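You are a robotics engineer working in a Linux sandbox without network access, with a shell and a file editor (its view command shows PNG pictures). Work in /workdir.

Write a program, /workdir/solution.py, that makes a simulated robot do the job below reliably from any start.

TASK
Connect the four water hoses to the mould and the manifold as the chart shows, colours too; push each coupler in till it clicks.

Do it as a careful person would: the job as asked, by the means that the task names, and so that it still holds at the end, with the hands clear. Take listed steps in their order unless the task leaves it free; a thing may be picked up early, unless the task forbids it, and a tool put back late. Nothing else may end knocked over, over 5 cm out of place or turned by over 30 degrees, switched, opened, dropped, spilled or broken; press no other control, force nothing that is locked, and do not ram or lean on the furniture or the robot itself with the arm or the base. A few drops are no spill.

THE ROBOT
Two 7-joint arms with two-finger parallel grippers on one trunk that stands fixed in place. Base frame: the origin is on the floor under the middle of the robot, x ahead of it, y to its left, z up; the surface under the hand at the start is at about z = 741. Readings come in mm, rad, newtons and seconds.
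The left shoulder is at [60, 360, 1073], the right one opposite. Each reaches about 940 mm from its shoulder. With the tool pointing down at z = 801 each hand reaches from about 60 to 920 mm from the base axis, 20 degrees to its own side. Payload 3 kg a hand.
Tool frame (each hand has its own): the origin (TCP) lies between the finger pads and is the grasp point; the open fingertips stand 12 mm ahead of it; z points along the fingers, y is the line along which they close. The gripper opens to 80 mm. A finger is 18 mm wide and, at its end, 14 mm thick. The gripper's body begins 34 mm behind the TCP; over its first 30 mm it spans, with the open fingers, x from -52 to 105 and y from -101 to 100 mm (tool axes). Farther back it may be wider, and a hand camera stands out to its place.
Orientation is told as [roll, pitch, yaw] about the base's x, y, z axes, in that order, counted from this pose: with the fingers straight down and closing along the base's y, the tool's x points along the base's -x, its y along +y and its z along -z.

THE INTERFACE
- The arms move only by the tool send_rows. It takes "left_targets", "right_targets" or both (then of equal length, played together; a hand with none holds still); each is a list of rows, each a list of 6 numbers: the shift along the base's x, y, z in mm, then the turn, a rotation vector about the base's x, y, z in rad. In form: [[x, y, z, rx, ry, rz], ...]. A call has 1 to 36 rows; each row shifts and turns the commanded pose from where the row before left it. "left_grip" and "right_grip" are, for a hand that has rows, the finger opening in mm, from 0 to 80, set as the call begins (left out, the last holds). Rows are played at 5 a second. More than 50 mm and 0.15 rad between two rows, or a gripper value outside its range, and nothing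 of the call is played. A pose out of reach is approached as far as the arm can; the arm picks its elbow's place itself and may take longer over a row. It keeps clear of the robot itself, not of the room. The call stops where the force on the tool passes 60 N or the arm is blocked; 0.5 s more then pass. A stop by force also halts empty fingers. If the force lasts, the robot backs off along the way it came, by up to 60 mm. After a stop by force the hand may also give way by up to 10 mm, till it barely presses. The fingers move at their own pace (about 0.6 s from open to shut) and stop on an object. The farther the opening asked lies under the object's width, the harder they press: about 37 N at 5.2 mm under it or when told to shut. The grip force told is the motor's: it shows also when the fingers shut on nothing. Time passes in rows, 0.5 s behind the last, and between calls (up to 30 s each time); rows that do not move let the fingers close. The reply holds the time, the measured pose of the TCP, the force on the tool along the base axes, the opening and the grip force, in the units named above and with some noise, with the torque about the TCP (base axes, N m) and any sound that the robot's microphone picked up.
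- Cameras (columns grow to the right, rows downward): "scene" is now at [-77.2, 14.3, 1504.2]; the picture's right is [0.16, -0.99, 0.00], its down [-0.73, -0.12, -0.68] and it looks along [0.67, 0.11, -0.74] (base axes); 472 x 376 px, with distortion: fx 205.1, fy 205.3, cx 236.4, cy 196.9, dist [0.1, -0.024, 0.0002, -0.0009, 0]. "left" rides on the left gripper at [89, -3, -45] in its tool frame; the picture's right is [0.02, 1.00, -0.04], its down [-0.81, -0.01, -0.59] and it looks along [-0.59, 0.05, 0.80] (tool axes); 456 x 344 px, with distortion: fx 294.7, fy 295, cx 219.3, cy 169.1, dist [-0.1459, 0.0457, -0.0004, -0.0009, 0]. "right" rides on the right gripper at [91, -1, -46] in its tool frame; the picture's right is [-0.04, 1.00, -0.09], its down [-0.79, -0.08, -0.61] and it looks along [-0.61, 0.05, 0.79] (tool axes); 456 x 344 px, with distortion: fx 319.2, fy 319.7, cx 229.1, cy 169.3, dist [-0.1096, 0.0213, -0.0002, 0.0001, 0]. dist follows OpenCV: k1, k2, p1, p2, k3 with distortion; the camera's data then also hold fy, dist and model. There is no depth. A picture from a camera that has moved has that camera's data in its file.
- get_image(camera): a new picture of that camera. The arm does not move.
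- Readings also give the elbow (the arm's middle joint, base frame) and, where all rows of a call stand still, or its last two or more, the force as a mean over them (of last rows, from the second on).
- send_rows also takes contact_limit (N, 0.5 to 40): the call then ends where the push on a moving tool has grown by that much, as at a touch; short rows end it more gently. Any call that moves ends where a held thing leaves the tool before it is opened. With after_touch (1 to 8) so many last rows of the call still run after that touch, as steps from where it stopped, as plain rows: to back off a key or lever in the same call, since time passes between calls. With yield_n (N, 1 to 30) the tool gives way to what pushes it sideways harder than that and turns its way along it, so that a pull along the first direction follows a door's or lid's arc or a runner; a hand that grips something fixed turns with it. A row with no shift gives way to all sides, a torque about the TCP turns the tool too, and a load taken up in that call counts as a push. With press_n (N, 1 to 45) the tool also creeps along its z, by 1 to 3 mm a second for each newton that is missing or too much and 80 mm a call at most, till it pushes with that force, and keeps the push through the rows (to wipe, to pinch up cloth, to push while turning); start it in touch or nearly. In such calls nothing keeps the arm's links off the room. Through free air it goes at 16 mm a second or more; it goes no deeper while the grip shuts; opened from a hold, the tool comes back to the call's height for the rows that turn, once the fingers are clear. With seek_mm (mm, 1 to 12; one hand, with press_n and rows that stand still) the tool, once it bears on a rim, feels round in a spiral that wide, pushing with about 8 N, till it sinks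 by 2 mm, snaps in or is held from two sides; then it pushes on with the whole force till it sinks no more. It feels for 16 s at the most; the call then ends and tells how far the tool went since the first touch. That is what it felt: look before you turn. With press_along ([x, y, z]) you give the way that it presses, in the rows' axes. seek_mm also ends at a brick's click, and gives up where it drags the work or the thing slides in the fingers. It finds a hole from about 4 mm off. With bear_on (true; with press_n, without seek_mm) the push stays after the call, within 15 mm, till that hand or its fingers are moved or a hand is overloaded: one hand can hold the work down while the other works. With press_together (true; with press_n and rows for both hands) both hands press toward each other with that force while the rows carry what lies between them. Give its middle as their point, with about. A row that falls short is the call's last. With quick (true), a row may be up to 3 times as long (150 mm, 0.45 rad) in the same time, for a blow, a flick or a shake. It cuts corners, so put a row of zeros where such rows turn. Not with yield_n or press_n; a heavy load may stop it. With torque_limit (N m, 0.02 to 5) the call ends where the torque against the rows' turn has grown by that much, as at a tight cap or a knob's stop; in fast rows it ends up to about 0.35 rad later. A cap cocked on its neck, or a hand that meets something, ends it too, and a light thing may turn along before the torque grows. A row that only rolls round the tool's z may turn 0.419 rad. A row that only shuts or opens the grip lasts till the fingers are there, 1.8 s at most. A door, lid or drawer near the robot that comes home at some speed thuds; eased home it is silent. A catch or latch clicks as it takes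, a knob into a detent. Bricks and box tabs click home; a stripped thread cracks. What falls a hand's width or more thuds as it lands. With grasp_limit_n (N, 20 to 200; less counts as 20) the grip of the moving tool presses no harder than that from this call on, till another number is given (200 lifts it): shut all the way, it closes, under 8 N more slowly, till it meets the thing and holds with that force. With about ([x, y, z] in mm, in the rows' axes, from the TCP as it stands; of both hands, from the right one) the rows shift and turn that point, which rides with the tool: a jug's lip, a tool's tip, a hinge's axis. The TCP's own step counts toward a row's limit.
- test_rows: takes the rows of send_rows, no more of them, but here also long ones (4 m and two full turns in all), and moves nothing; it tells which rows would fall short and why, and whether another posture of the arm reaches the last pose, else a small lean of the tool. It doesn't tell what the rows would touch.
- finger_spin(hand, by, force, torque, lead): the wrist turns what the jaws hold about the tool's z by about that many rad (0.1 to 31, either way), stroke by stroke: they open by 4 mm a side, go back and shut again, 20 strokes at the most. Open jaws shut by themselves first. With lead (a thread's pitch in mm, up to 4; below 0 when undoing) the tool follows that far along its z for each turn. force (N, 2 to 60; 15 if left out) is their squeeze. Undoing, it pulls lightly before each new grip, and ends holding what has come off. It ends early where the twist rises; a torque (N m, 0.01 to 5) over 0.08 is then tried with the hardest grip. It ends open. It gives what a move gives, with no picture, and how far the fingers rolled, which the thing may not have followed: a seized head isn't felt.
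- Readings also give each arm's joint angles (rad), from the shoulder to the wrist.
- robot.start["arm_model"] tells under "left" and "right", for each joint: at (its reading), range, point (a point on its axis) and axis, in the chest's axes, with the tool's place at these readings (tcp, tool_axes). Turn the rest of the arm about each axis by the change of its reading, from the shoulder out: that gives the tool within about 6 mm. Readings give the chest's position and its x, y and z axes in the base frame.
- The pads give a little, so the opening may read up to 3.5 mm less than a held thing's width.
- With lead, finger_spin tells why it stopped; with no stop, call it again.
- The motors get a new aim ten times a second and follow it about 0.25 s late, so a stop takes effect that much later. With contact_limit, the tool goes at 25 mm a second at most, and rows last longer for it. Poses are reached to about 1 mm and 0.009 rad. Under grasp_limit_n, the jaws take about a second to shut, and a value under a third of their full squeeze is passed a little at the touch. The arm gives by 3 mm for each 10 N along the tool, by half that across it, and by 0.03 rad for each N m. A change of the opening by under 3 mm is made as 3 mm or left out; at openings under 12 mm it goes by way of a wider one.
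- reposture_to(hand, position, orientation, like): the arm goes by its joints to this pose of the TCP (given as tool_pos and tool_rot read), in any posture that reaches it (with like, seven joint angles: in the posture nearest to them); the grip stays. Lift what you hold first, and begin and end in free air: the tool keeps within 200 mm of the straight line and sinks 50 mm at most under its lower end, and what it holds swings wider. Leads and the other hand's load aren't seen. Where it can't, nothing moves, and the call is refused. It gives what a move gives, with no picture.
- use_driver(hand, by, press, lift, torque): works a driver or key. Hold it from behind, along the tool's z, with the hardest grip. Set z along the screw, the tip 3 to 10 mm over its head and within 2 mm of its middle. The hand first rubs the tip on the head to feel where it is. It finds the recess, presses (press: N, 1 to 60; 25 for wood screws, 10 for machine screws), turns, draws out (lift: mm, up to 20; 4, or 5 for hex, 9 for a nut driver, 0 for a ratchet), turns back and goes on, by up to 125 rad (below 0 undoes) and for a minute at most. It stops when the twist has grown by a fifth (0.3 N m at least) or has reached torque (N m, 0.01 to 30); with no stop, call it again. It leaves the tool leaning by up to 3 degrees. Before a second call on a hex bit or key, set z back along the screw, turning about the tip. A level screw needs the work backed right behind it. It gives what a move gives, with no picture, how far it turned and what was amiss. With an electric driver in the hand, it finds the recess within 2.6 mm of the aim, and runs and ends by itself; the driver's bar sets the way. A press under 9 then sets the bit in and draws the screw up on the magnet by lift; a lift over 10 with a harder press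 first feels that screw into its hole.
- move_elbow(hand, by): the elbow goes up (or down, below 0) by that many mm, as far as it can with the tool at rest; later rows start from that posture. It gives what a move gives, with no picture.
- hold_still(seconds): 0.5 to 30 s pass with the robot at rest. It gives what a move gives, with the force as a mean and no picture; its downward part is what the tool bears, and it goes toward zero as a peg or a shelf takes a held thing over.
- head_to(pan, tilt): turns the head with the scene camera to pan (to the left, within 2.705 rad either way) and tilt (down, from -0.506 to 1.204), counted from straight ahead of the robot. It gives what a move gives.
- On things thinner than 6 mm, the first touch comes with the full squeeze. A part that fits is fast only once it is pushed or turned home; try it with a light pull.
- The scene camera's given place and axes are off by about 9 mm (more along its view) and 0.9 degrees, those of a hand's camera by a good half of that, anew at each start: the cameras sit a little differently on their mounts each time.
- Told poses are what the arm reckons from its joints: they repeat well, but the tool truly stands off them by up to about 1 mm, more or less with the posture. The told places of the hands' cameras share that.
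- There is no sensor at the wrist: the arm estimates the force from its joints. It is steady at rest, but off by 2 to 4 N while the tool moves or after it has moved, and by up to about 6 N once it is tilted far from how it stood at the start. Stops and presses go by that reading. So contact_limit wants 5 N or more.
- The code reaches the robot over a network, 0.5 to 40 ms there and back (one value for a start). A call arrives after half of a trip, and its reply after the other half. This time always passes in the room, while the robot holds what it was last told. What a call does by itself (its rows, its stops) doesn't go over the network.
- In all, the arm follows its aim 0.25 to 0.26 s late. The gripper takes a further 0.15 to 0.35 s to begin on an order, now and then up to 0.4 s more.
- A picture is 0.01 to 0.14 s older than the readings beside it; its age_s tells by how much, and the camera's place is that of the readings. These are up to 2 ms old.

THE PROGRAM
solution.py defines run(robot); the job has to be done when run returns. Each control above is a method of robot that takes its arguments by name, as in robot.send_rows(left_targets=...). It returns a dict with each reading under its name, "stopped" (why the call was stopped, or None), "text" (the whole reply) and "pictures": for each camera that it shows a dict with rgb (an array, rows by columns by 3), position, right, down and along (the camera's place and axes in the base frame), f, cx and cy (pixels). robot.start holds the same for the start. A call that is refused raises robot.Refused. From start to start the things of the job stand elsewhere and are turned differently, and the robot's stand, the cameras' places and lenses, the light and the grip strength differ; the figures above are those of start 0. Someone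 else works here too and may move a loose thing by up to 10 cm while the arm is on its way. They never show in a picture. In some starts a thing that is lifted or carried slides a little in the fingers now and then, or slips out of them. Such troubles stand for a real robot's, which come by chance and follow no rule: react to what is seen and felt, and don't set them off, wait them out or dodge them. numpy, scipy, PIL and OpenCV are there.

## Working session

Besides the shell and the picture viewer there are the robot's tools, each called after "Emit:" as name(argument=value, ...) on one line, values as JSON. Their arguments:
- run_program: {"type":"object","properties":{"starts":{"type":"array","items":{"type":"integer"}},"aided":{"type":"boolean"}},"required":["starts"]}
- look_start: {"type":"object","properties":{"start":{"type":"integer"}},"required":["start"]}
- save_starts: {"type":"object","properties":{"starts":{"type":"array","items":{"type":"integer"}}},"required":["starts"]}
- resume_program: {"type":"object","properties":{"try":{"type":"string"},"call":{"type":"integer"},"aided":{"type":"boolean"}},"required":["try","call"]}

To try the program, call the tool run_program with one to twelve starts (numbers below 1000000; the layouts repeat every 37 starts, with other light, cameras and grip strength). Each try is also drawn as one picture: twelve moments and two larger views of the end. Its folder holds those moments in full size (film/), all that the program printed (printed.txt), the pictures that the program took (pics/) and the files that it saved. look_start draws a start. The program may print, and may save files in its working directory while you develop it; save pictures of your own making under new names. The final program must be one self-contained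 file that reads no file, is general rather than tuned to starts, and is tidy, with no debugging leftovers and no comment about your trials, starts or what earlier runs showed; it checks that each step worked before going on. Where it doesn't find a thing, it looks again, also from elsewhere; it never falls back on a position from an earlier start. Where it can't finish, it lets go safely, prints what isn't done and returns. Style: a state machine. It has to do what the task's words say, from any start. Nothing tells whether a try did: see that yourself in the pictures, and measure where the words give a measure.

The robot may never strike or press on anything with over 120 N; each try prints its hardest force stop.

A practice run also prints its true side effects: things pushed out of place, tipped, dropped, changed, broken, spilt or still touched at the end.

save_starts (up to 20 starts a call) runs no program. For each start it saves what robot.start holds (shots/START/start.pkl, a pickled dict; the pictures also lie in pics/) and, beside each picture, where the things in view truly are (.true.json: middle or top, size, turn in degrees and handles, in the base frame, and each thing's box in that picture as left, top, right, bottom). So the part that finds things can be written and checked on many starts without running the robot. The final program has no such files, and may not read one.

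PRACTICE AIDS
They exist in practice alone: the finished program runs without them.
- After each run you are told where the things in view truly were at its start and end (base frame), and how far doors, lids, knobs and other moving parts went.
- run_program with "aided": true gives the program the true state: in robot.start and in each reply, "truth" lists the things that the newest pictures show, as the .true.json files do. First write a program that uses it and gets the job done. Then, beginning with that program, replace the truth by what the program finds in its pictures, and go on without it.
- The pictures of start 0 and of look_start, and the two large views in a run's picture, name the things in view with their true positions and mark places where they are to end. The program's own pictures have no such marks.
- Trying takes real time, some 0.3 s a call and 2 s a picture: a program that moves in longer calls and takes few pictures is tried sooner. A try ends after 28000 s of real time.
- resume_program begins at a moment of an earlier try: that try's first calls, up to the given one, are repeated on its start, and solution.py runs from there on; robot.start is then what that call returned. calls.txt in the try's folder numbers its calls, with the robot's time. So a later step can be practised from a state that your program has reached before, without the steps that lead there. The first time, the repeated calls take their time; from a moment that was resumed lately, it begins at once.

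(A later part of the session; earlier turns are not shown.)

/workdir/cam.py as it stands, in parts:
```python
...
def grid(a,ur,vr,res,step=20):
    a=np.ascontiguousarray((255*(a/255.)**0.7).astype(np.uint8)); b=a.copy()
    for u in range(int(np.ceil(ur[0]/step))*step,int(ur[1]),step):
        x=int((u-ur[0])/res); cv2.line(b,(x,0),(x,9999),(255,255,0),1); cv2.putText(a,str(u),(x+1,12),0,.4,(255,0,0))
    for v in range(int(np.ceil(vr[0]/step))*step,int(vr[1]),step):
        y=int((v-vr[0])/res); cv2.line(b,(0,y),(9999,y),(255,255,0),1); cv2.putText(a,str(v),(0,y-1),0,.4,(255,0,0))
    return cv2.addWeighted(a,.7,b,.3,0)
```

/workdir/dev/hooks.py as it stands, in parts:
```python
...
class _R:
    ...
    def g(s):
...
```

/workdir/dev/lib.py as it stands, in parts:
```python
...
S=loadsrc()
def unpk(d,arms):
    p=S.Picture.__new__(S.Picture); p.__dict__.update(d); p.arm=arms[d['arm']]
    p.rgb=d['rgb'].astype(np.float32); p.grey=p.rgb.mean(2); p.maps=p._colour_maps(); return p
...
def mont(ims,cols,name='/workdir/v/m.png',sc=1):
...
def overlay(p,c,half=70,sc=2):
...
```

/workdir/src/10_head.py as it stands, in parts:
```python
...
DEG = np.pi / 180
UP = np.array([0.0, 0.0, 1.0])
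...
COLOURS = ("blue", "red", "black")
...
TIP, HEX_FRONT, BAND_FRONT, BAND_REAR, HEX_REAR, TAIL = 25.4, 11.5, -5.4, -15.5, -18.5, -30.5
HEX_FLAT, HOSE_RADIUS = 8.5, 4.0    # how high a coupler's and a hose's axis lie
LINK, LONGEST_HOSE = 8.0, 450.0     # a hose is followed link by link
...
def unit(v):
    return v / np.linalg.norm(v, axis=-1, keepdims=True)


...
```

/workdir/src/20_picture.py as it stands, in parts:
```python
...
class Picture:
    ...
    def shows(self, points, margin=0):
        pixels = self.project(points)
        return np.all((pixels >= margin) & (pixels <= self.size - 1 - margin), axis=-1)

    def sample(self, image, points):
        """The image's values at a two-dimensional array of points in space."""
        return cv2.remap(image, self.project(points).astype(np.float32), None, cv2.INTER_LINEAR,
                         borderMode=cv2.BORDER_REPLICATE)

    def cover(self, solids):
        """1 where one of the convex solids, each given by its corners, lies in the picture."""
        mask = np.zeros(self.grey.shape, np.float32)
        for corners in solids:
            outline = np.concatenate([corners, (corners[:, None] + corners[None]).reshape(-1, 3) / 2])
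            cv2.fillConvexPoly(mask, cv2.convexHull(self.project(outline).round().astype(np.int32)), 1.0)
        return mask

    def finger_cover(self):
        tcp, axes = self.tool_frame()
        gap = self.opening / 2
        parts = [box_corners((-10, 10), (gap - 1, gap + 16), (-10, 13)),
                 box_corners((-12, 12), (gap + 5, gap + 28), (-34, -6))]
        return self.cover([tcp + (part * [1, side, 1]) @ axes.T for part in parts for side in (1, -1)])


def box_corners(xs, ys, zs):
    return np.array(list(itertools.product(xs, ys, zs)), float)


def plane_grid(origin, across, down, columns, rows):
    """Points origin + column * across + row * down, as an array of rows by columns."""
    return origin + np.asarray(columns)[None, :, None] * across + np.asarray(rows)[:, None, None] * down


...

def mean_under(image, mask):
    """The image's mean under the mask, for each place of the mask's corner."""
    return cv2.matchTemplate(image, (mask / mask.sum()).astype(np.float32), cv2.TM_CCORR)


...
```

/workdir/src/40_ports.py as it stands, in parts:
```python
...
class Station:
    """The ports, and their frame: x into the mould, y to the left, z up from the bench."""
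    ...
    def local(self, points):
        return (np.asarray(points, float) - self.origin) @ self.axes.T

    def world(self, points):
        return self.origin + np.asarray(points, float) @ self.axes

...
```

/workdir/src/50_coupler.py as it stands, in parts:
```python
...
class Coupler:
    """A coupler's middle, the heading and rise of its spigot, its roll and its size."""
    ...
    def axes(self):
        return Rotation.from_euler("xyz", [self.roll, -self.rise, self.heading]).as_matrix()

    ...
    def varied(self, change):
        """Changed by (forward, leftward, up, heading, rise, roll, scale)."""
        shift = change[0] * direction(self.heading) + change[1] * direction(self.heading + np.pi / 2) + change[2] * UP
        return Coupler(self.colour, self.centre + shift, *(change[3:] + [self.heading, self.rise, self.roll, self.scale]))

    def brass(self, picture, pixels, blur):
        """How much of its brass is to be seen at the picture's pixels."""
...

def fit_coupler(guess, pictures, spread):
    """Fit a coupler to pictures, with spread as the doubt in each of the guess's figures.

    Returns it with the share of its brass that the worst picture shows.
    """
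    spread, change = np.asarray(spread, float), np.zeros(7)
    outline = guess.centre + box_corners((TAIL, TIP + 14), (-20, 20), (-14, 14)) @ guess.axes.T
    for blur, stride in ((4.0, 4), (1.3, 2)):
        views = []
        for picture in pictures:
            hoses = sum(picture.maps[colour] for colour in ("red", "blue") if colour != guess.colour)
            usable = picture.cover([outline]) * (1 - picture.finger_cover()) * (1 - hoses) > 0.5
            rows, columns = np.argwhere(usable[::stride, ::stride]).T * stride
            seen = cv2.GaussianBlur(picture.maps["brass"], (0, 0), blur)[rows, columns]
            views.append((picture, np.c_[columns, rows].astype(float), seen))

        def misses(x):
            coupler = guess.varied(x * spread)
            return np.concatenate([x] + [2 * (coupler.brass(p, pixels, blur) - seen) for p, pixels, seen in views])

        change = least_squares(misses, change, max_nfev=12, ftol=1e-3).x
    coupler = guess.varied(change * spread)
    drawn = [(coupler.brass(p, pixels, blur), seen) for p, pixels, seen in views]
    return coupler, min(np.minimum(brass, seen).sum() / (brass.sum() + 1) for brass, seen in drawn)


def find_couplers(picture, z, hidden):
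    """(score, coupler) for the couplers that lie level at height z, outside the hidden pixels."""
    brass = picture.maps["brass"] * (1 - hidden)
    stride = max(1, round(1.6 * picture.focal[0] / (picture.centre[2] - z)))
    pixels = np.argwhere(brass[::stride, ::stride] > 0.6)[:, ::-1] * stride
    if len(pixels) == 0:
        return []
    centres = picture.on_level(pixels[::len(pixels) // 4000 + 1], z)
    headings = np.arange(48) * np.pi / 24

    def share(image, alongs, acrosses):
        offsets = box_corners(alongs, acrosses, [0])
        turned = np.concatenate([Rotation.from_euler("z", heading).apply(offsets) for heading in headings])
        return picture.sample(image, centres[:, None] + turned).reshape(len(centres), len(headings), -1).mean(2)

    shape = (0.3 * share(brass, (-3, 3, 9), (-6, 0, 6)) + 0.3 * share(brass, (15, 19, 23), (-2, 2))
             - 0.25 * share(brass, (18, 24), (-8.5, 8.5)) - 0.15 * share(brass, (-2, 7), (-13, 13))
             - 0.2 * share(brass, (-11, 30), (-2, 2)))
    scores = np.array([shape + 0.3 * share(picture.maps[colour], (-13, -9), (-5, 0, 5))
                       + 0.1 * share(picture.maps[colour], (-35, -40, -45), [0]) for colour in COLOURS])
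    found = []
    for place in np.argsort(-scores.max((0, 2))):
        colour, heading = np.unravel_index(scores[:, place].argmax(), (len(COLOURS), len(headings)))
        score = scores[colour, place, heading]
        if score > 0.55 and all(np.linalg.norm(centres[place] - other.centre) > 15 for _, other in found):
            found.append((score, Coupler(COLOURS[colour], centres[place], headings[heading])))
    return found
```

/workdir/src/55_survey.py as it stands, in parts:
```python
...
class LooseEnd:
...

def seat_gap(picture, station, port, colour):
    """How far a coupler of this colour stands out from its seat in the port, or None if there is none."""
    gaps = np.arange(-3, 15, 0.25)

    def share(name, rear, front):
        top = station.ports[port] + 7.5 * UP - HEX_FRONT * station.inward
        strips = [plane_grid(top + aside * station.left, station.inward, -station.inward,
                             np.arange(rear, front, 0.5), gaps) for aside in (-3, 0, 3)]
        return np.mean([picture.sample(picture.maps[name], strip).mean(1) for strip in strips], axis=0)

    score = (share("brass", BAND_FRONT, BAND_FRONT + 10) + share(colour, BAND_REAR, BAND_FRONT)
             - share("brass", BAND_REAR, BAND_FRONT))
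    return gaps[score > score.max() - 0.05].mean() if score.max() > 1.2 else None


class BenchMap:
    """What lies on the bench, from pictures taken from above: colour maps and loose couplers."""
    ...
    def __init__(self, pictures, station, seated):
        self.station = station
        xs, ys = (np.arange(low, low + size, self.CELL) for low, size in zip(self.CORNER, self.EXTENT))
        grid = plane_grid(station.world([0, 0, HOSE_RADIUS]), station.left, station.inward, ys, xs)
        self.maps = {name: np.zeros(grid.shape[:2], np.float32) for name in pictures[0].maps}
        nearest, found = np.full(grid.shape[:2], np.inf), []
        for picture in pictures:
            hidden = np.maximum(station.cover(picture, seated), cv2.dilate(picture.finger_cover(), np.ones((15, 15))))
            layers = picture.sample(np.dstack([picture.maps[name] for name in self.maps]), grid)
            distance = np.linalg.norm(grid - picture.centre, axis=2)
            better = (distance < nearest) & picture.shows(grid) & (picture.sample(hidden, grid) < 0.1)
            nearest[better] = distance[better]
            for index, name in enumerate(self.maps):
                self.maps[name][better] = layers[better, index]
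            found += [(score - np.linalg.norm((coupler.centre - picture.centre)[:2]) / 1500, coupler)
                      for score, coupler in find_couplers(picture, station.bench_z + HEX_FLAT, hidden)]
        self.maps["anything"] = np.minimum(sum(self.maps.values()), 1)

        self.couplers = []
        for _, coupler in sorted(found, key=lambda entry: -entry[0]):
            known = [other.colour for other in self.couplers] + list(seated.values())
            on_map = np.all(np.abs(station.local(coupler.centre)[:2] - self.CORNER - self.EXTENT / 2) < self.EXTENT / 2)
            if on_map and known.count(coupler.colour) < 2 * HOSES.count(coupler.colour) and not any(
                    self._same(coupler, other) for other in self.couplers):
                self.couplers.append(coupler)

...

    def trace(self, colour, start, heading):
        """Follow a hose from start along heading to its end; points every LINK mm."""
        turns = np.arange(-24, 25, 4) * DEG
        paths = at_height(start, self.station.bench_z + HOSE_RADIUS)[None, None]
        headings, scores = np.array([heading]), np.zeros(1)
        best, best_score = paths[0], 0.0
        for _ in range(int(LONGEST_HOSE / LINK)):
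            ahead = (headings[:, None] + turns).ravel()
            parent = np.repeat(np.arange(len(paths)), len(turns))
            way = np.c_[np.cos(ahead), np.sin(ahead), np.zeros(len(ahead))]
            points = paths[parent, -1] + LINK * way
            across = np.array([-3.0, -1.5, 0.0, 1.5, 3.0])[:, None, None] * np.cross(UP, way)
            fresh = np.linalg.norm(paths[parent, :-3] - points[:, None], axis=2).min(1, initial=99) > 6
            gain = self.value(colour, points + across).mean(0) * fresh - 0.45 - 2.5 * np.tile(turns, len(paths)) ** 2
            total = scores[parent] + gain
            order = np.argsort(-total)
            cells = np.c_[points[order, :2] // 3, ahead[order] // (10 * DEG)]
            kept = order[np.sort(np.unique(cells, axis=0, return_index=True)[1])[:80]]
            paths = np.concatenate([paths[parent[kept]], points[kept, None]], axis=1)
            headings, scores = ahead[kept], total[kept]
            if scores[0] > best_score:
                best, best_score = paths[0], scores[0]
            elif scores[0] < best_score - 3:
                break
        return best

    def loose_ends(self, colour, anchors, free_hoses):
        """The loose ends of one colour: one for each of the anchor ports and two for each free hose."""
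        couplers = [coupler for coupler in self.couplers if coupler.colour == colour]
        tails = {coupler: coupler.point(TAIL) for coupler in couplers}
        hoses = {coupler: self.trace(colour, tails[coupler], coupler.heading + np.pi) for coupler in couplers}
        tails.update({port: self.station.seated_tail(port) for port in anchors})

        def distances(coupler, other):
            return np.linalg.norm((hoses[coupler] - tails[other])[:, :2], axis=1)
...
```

```bash
cd /workdir && cat > dev/sv.py <<'E'
"""sv.py folder i j k ... : survey mosaics"""
import sys; sys.path.insert(0,'/workdir/dev')
from lib import *
def load(f):
    d=pickle.load(open(f,'rb')); arms={k:types.SimpleNamespace(name=k,**v) for k,v in d['arms'].items()}
    d['pics']=[unpk(x,arms) for x in d['pics']]; d['st']=S.Station(d['pts']); return d
def mosaic(d,res=2.4,yr=(520,-700)):
    st=d['st']; g=S.plane_grid(st.world([0,0,4]),st.left,st.inward,np.arange(*yr,-res),np.arange(140,-340,-res))
    best=np.full(g.shape[:2],1e9); im=np.zeros(g.shape)
    for p in d['pics']:
        dist=np.linalg.norm(g-p.centre,axis=2)+1e9*(~p.shows(g))+1e9*p.sample(p.finger_cover(),g)
        m=dist<best; best[m]=dist[m]; im[m]=(p.sample(p.rgb,g)*150/np.median(p.grey))[m]
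    return np.ascontiguousarray(np.clip(im[...,::-1],0,255).astype(np.uint8))
if __name__=='__main__':
    ims=[]
    for a in sys.argv[1:]:
        if not a.lstrip('-').isdigit(): folder=a; fs=sorted(glob.glob(f'/workdir/runs/{a}/sv*.pkl')); continue
        if int(a)>=len(fs): continue
        im=mosaic(load(fs[int(a)])); cv2.putText(im,f'{folder[9:]} #{a} {fs[int(a)][-8:-4]}',(4,14),0,.5,(0,255,255),1); ims.append(im)
    mont(ims,3)
E
python dev/sv.py 011_start5 0 1 2 3 4 5 011_start0 1 2 3 4 5 6 7 8 9 10 11 12; sed -n '5,87p' runs/011_start0/log.txt | grep -v "fit \|survey\|test:" | sed 's/the commanded pose is now the measured one//' | cut -c1-175
```

```text
73 choose t=74 cpu0 miss 0 right red[-122.5 -436.     8.5] h-89.9 anchor None port 5 link None cost 2.7 lean 25 route [-122 -432]@-90 [-250 -432]@-90 [-250 -120]@-0 [-125 -120
75 take_coupler t=103 cpu0 w 18.9
92 line_up t=116 cpu0 mouth [ -29.9 -120.4   59.6] at [ -34.7 -120.4   59.4] pitch 23.4 F [-0.3  0.9 -2.5] w 18.7
    call 98 stopped=stopped in row 3 (right hand): it sank and bears again, or is held from two sides;  heard=snap F=[1.1, -0.3, -1.7] at [ -16.2 -120.1   59.5] w=18.9 ["right
113 choose t=142 cpu2 miss 0 left red[-56.2 -96.7   8.5] h-44.9 anchor 5 port None link 7 cost 1.7 lean 0 route [-124  -43]@-27 [-150  -43]@-27 [-210  -43]@-27
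114 take_hose t=155 cpu0 w 6.4
141 choose t=176 cpu2 miss 0 left red[-164.2   17.4    8.5] h37.6 anchor 5 port None link None cost 1.1 lean 25 route [-167   15]@38 [-167   15]@38 [-175  -25]@152
145 take_coupler t=202 cpu0 w 18.9
175 choose t=232 cpu0 
188 choose t=247 cpu0 miss 1 left red[-299.2 -113.     8.5] h166.7 anchor 5 port None link 3 cost 1.5 lean 0 route [-246 -126]@167 [-223 -125]@167 [-175 -166]@167
189 take_hose RAISED Setback('the hose is not where it was') [-246.  -125.7   72.6]
193 recover t=258 cpu0 
207 choose t=278 cpu0 
220 choose t=292 cpu0 miss 1 left red[-298.9 -113.9    8.5] h168.0 anchor 5 port None link 5 cost 1.5 lean 0 route [-230 -129]@168 [-207 -128]@168 [-140 -169]@168
221 take_hose RAISED Setback('the hose is not where it was') [-229.6 -129.    72.9]
225 recover t=303 cpu0 
239 choose t=320 cpu0 
252 choose t=334 cpu0 miss 1 left red[-291.2 -115.7    8.5] h168.0 anchor 5 port None link 7 cost 1.7 lean 0 route [-207 -134]@172 [-183 -132]@172 [-140 -174]@172
253 take_hose RAISED Setback('the hose is not where it was') [-206.8 -133.7   73. ]
257 recover t=346 cpu0 
271 choose t=362 cpu0 
284 choose t=376 cpu0 miss 1 left red[-298.9 -113.9    8.5] h168.0 anchor 5 port None link 11 cost 3.4 lean 0 route [-183 -133]@201 [-159 -131]@201 [-140 -173]@201
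285 take_hose RAISED Setback('the hose is not where it was') [-183.  -133.1   72.4]
289 recover t=388 cpu0 
303 choose t=408 cpu0 
316 choose t=424 cpu6 miss 1 left blu[-103.4  141.2    8.5] h97.6 anchor None port None link 3 cost 2.4 lean 0 route [-98  87]@47 [-150   87]@47 [-140   87]@47
317 take_hose t=442 cpu0 w 6.4
344 choose t=467 cpu0 
357 choose t=483 cpu1 miss 1 left blu[-106.2  126.     8.5] h45.1 anchor None port 6 link None cost 3.5 lean 25 route [-109  123]@45 [-200  123]@45 [-200 -257]@-0 [-125 -257]@
358 take_coupler t=499 cpu0 w 18.6
372 carry RAISED Setback('the left hand did not arrive (fell short)') [-172.4 -255.3  115.8]
376 recover t=515 cpu0 
393 choose t=529 cpu0 
406 choose t=539 cpu5 miss 1 right blu[-206.7 -297.2    8.5] h-44.9 anchor None port None link 3 cost 1.4 lean 0 route [-249 -264]@-38 [-249 -264]@-38 [-245 -304]@-38
408 take_hose t=565 cpu0 w 6.2
435 choose t=590 cpu0 
448 choose t=605 cpu5 miss 1 right blu[-200.2 -342.2    8.5] h-44.9 anchor None port None link 3 cost 1.4 lean 0 route [-242 -308]@-37 [-242 -308]@-37 [-175 -268]@-37
449 take_hose t=621 cpu0 w 6.2
476 choose t=646 cpu0 
489 choose t=660 cpu1 miss 1 right blu[-140.9 -304.7    8.5] h-29.9 anchor None port 6 link None cost 2.7 lean 25 route [-144 -303]@-30 [-150 -303]@-30 [-125 -257]@-0
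490 take_coupler t=677 cpu0 w 18.9
508 line_up t=686 cpu0 mouth [ -28.2 -257.5   59.3] at [ -33.  -257.1   59.1] pitch 27.6 F [-0.2 -0.6 -2. ] w 18.9
    call 515 stopped=stopped in row 3 (right hand): it sank and bears again, or is held from two sides;  heard=None F=[-1.2, 0.1, -3.9] at [ -18.8 -256.8   61.3] w=18.9 ["righ
    call 516 stopped=stopped in row 3 (right hand): it sank and bears again, or is held from two sides;  heard=snap F=[-5.4, -0.4, -1.0] at [ -14.1 -257.1   59.8] w=18.7 ["rig
531 choose t=719 cpu0 
544 choose t=727 cpu3 miss 1 left blu[ -62.3 -158.     8.5] h-37.4 anchor 6 port None link 7 cost 3.4 lean 0 route [-137 -115]@30 [-150 -115]@30 [-175    5]@30
546 take_hose t=753 cpu0 w 6.8
553 carry RAISED Setback('the left hand did not arrive (fell short)') [-173.7   -1.2  116.3]
556 recover t=766 cpu0 
    call 561 stopped=stopped in row 5 (left hand): the held thing left the tool;  heard=None F=[2.3, -3.2, -4.6] at [-133.2    3.5  304.5] w=12.7 
    call 564 stopped=stopped in row 4 (left hand): the force on the tool passed its limit at 84 N (the readings are from after the stop);  heard=pop F=[4.5, -17.3, -15.4] at [
    call 567 stopped=stopped in row 3 (left hand): the force on the tool passed its limit at 107 N (the readings are from after the stop);  heard=None F=[9.3, -38.6, -25.5] at
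```

View /workdir/v/m.png

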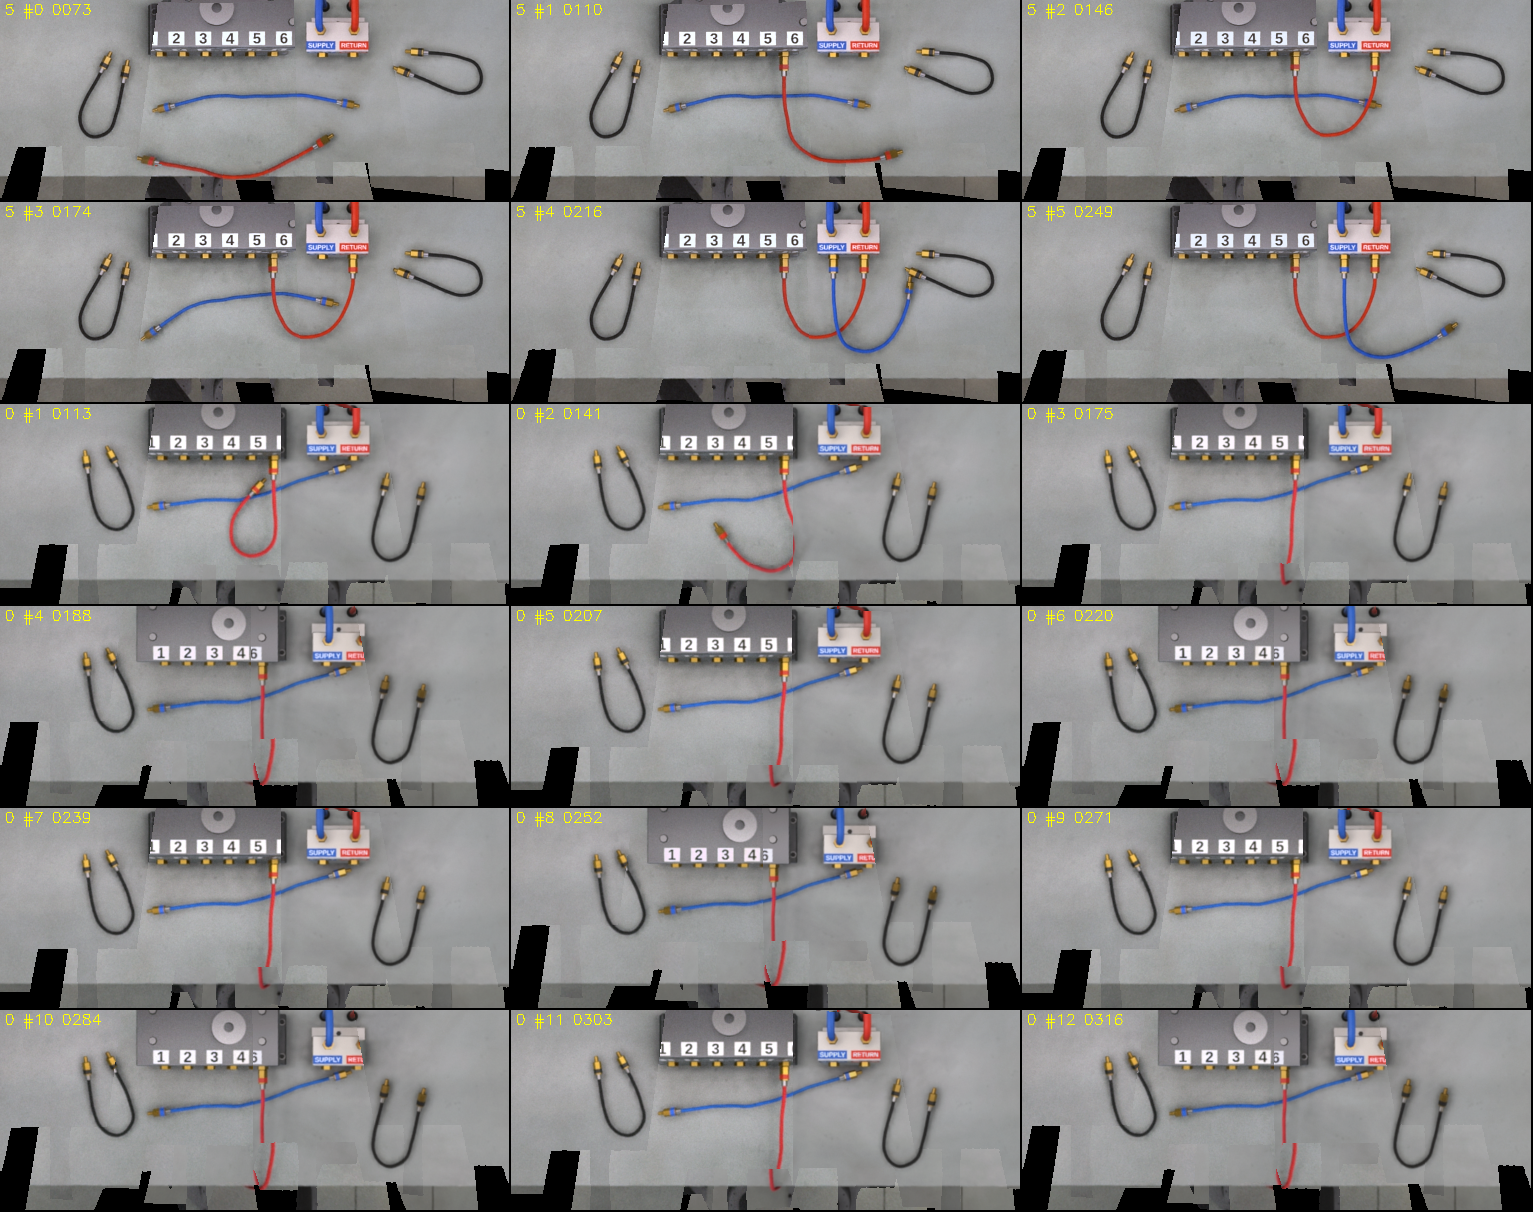

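```bash
cd /workdir && sed -n '548,568p' runs/011_start0/calls.txt | cut -c1-110; python - <<'E'
import sys; sys.path.insert(0,'/workdir/dev')
from sv import *
fs=sorted(glob.glob('/workdir/runs/011_start0/pics/*.png'))
calls=[l for l in open('/workdir/runs/011_start0/calls.txt')]
n=sum('get_image' in l for l in calls[:552]); off=sum('000_' in f for f in fs)
ims=[cv2.imread(f) for f in fs[off+n-2:off+n+4]]
for f in ('011_start5/fit0127','011_start5/fit0225','011_start5/fit0091'):
    g=sorted(glob.glob(f'/workdir/runs/{f[:-4]}*.pkl'),key=lambda x:abs(int(x[-8:-4])-int(f[-4:])))[0]
    d=load(g); ims.append(overlay(d['pics'][-1],S.Coupler(**d['fit']),86))
mont(ims,3)
E
```

```text
548 747.3 s send_rows
549 748.0 s send_rows
550 748.1 s get_image
551 749.4 s send_rows
552 751.0 s send_rows
553 753.1 s send_rows
554 754.2 s send_rows
555 755.4 s send_rows
556 757.1 s send_rows
557 761.5 s send_rows
558 763.2 s send_rows
559 764.1 s send_rows
560 766.2 s send_rows
561 768.1 s send_rows
562 768.8 s send_rows
563 768.8 s get_image
564 771.0 s send_rows
565 771.8 s send_rows
566 771.8 s get_image
567 772.8 s send_rows
568 775.5 s send_rows
```

View /workdir/v/m.png

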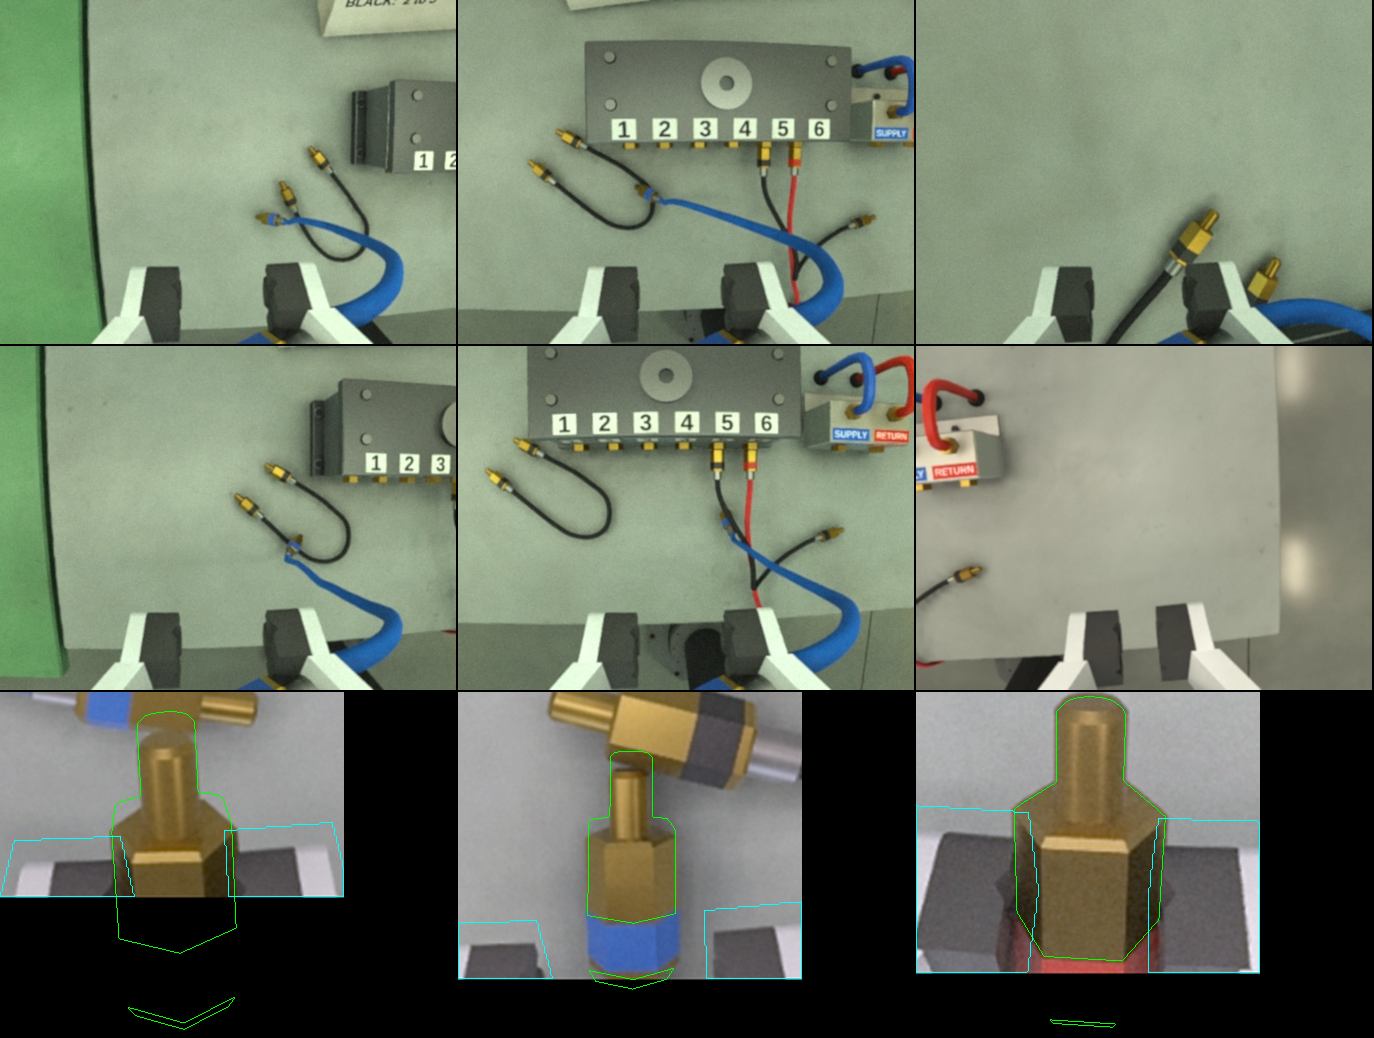

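```bash
cd /workdir && python - <<'E'
f='src/50_coupler.py'; s=open(f).read()
old=s[s.index("def fit_coupler"):s.index("def find_couplers")]
new='''def coupler_view(picture, coupler, blur, play):
    """(picture, pixels, brass seen) round a coupler that may be play mm off, without fingers and other things."""
    outline = coupler.centre + box_corners((TAIL, TIP + 16), (-22, 22), (-14, 14)) @ coupler.axes.T
    near = picture.cover([outline]) > 0.5
    own = np.zeros(near.shape, bool)
    own[near] = coupler.brass(picture, np.argwhere(near)[:, ::-1], 1.0) > 0.5
    reach = play * picture.focal[0] / np.linalg.norm(coupler.centre - picture.centre)
    other_brass = ndimage.binary_opening((picture.maps["brass"] > 0.5) & ~widened(own, reach), iterations=2)
    hoses = sum(picture.maps[colour] for colour in ("red", "blue") if colour != coupler.colour)
    usable = near & (picture.finger_cover() + hoses < 0.5) & ~widened(other_brass, reach + 2 * blur)
    rows, columns = np.argwhere(usable[::2, ::2]).T * 2
    return picture, np.c_[columns, rows], cv2.GaussianBlur(picture.maps["brass"], (0, 0), blur)[rows, columns]


def fit_coupler(guess, pictures, spread):
    """Fit a coupler to pictures, with spread as the doubt in each of the guess's figures.

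    Returns it with how well it matches the worst picture, from 0 to 1.
    """
    spread, change, coupler = np.asarray(spread, float), np.zeros(7), guess
    for blur, play in ((3.5, 4.5), (1.3, 2.0)):
        views = [coupler_view(picture, coupler, blur, play) for picture in pictures]

        def misses(x):
            trial = guess.varied(x * spread)
            return np.concatenate([x] + [trial.brass(picture, pixels, blur) - seen for picture, pixels, seen in views])

        change = least_squares(misses, change, max_nfev=12, ftol=1e-3).x
        coupler = guess.varied(change * spread)
    drawn = [(coupler.brass(picture, pixels, blur), seen) for picture, pixels, seen in views]
    return coupler, min(np.minimum(*pair).sum() / (np.maximum(*pair).sum() + 5) for pair in drawn)


'''
s=s.replace(old,new)
s=s.replace("share(brass, (15, 19, 23), (-2, 2))","share(brass, (14, 18, 22), (-2, 2))").replace("share(brass, (18, 24), (-8.5, 8.5))","share(brass, (15.5, 22), (-8.5, 8.5))")
open(f,'w').write(s)

f='src/20_picture.py'; s=open(f).read()
s=s.replace('''def mean_under(''','''def widened(mask, pixels):
    return cv2.distanceTransform((~mask).astype(np.uint8), cv2.DIST_L2, 5) <= pixels


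def mean_under(''')
open(f,'w').write(s)

f='src/55_survey.py'; s=open(f).read()
old=s[s.index("    def trace("):s.index("    def loose_ends")]
new='''    def ink(self, colour, points):
        """How well the pictures that see these points agree that a hose of this colour is there."""
        total = np.zeros((len(points), 2))
        for picture, layers in self.views:
            if np.linalg.norm((points[0] - picture.centre)[:2]) < 480:
                total += picture.sample(layers[colour], points[None])[0]
        return total[:, 0] / np.maximum(total[:, 1], 0.5)

    def trace(self, colour, start, heading):
        """Follow a hose through space from start along heading to its end; points every LINK mm."""
        turns, climbs = (v.ravel() for v in np.meshgrid(np.arange(-24, 25, 4) * DEG, (0.0, -3.0, 3.0)))
        effort = 0.4 + 2.5 * turns ** 2 + 0.01 * np.abs(climbs)
        lowest = self.station.bench_z + HOSE_RADIUS
        paths, headings, scores = start[None, None], np.array([heading]), np.zeros(1)
        best, best_score = None, -np.inf
        for count in range(int(LONGEST_HOSE / LINK)):
            parent, choice = np.divmod(np.arange(len(paths) * len(turns)), len(turns))
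            ahead = headings[parent] + turns[choice]
            points = paths[parent, -1] + np.c_[LINK * np.cos(ahead), LINK * np.sin(ahead), climbs[choice]]
            points[:, 2] = np.maximum(points[:, 2], lowest)
            fresh = np.linalg.norm(paths[:, :-4] - paths[:, -1:], axis=2).min(1, initial=99) > 6
            total = (scores[parent] + self.ink(colour, points) * fresh[parent] - effort[choice]
                     - (points[:, 2] - lowest) / 1500)
            order = np.argsort(-total)[:2000]
            cells = np.c_[points[order] // 3, ahead[order] // (10 * DEG)]
            kept = order[np.sort(np.unique(cells, axis=0, return_index=True)[1])[:250]]
            paths = np.concatenate([paths[parent[kept]], points[kept, None]], axis=1)
            headings, scores = ahead[kept], total[kept]
            if scores[0] > best_score or count < 4:
                best, best_score = paths[0], scores[0]
            elif scores[0] < best_score - 3:
                break
        return best

'''
s=s.replace(old,new)
s=s.replace('''        nearest, found = np.full(grid.shape[:2], np.inf), []
''','''        nearest, found, self.views = np.full(grid.shape[:2], np.inf), [], []
''')
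s=s.replace('''            layers = picture.sample(np.dstack''','''            clear = np.pad(1 - hidden[2:-2, 2:-2], 2)
            self.views.append((picture, {colour: np.dstack([cv2.GaussianBlur(picture.maps[colour], (0, 0), 1.3) * clear,
                                                            clear]) for colour in COLOURS}))
            layers = picture.sample(np.dstack''')
s=s.replace('''def seat_gap(''','''def locate_hose(pictures, colour, piece, bench_z):
    """The shift that brings a short piece of hose to where the pictures show it, or None."""
    across = unit(np.cross(UP, piece[-1] - piece[0]))
    lowest = bench_z + HOSE_RADIUS - piece[:, 2].mean()
    shifts = plane_grid(np.zeros(3), across, UP, np.arange(-14, 15), np.arange(max(lowest, -30), 30)).reshape(-1, 3)
    score = np.min([picture.sample(cv2.GaussianBlur(picture.maps[colour], (0, 0), 3.5), piece + shifts[:, None]).mean(1)
                    for picture in pictures], axis=0)
    return shifts[score.argmax()] if score.max() > 0.5 else None


def seat_gap(''')
open(f,'w').write(s)
E
cat > /tmp/b.py <<'E'
import sys,time; sys.path.insert(0,'/workdir/dev')
from sv import *
np.set_printoptions(precision=1,suppress=True,linewidth=200)
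for f,k in (('011_start5',1),('011_start5',4),('011_start5',5),('011_start0',1),('011_start0',2),('011_start0',3)):
    d=load(sorted(glob.glob(f'/workdir/runs/{f}/sv*.pkl'))[k]); st=d['st']; B=S.BenchMap(d['pics'],st,d['seated'])
    p=[p for p,q in ((5,7),(6,3)) if p in d['seated'] and q not in d['seated']][0]; t=time.time()
    e=B.loose_ends(d['seated'][p],[p],0)[0]; h=st.local(e.hose); print(f,k,e.in_sight,len(h)*8-8,h[-1],h[::4,2],round(time.time()-t,1))
for f in sorted(glob.glob('/workdir/runs/011_start5/fit*.pkl'))[:8]+sorted(glob.glob('/workdir/runs/011_start0/fit*.pkl'))[:6]:
    d=load(f); st=d['st']; g=S.Coupler(**d['guess']); t=time.time()
    c,q=S.fit_coupler(g,d['pics'],(4,4,6,.15,.1,.2,.02) if len(d['pics'])>1 else (3,1,3,.02,.02,.3,.001))
    print(len(d['pics']),st.local(g.centre),st.local(c.centre),'h%.1f r%.1f ro%.0f s%.3f q%.2f'%((c.heading-st.heading)/S.DEG,c.rise/S.DEG,c.roll/S.DEG,c.scale,q),round(time.time()-t,1))
E
python /tmp/b.py; grep "fit " runs/011_start0/log.txt | head -6 | sed 's/.*q0/q0/'
```

```text
011_start5 1 True 376 [ -51.5 -120.2   50.5] [ 8.5  5.5  5.5  5.5  5.5  5.5  8.5 17.5 23.5 32.5 41.5 47.5] 0.2
011_start5 4 True 376 [ -50.8 -261.6   50.5] [ 8.5  5.5  5.5  5.5  8.5 11.5 11.5 20.5 29.5 38.5 44.5 50.5] 0.2
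011_start5 5 True 368 [ -57.  -257.5   50.5] [ 8.5 11.5  8.5  8.5  8.5  8.5  8.5 17.5 26.5 35.5 41.5 47.5] 0.1
011_start0 1 True 376 [ -51.8 -121.1   50.5] [ 8.5  8.5  5.5  5.5  5.5  5.5 14.5 23.5 32.5 41.5 44.5 50.5] 0.2
011_start0 2 True 376 [ -51.  -118.    53.5] [ 8.5  5.5  5.5  5.5  5.5 11.5 14.5 23.5 29.5 35.5 41.5 47.5] 0.2
011_start0 3 False 248 [ -42.  -120.2   52.1] [ 4.1 16.1 28.1 34.1 37.1 43.1 46.1 49.1] 0.1
2 [-240.5  162.9    8.5] [-240.6  165.5    8.5] h78.0 r-2.7 ro-0 s0.994 q0.93 0.3
1 [-121.1 -120.4   73.1] [-120.8 -120.2   73.1] h0.3 r-0.1 ro-0 s0.991 q0.98 0.2
2 [-226.1 -390.9    8.5] [-226.6 -391.7    7.5] h286.1 r-2.1 ro-1 s0.998 q0.94 0.2
1 [-119.7 -323.    72.6] [-119.7 -323.3   72.4] h0.3 r0.0 ro-3 s0.998 q0.96 0.1
2 [-170.9  158.3    8.5] [-172.5  158.8    8.9] h126.1 r-3.1 ro-0 s0.987 q0.89 0.4
1 [-120.7 -256.4   72.7] [-120.6 -256.3   72.2] h0.2 r-0.2 ro1 s0.978 q0.98 0.2
2 [ -63.1 -433.4    8.5] [ -61.5 -434.8    6.8] h352.3 r-1.1 ro0 s0.999 q0.88 0.2
2 [-162.  -500.7    8.5] [-162.8 -502.1    7.9] h304.2 r-1.0 ro1 s0.994 q0.88 0.3
2 [-121.1 -434.4    8.5] [-121.5 -436.7    9.2] h266.2 r-6.8 ro-0 s0.991 q0.92 0.2
1 [-120.2 -120.3   73. ] [-120.5 -120.1   72.2] h-0.3 r0.6 ro-2 s0.987 q0.97 0.2
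2 [-165.2   17.5    8.5] [-164.7   18.8    7.8] h33.7 r-2.9 ro0 s1.002 q0.93 0.2
2 [-106.9  125.     8.5] [-106.   126.2    9. ] h48.0 r-1.6 ro-1 s0.985 q0.86 0.3
2 [-141.1 -303.1    8.5] [-139.7 -302.9    7.2] h328.2 r5.6 ro-0 s0.978 q0.86 0.2
1 [-121.4 -257.4   72. ] [-121.2 -257.2   72.7] h0.1 r-0.9 ro-2 s0.963 q0.96 0.2
q0.95 [-121.5 -437.2    9.5] -94 85
q0.99 [-120.3 -120.2   72.5] -1 95
q0.96 [-164.6   18.7    8.5] 34 90
q0.89 [-105.9  125.9    8.5] 48 90
q0.89 [-139.8 -302.2    8.5] 148 90
q0.98 [-122.9 -257.2   71.5] -180 83
```

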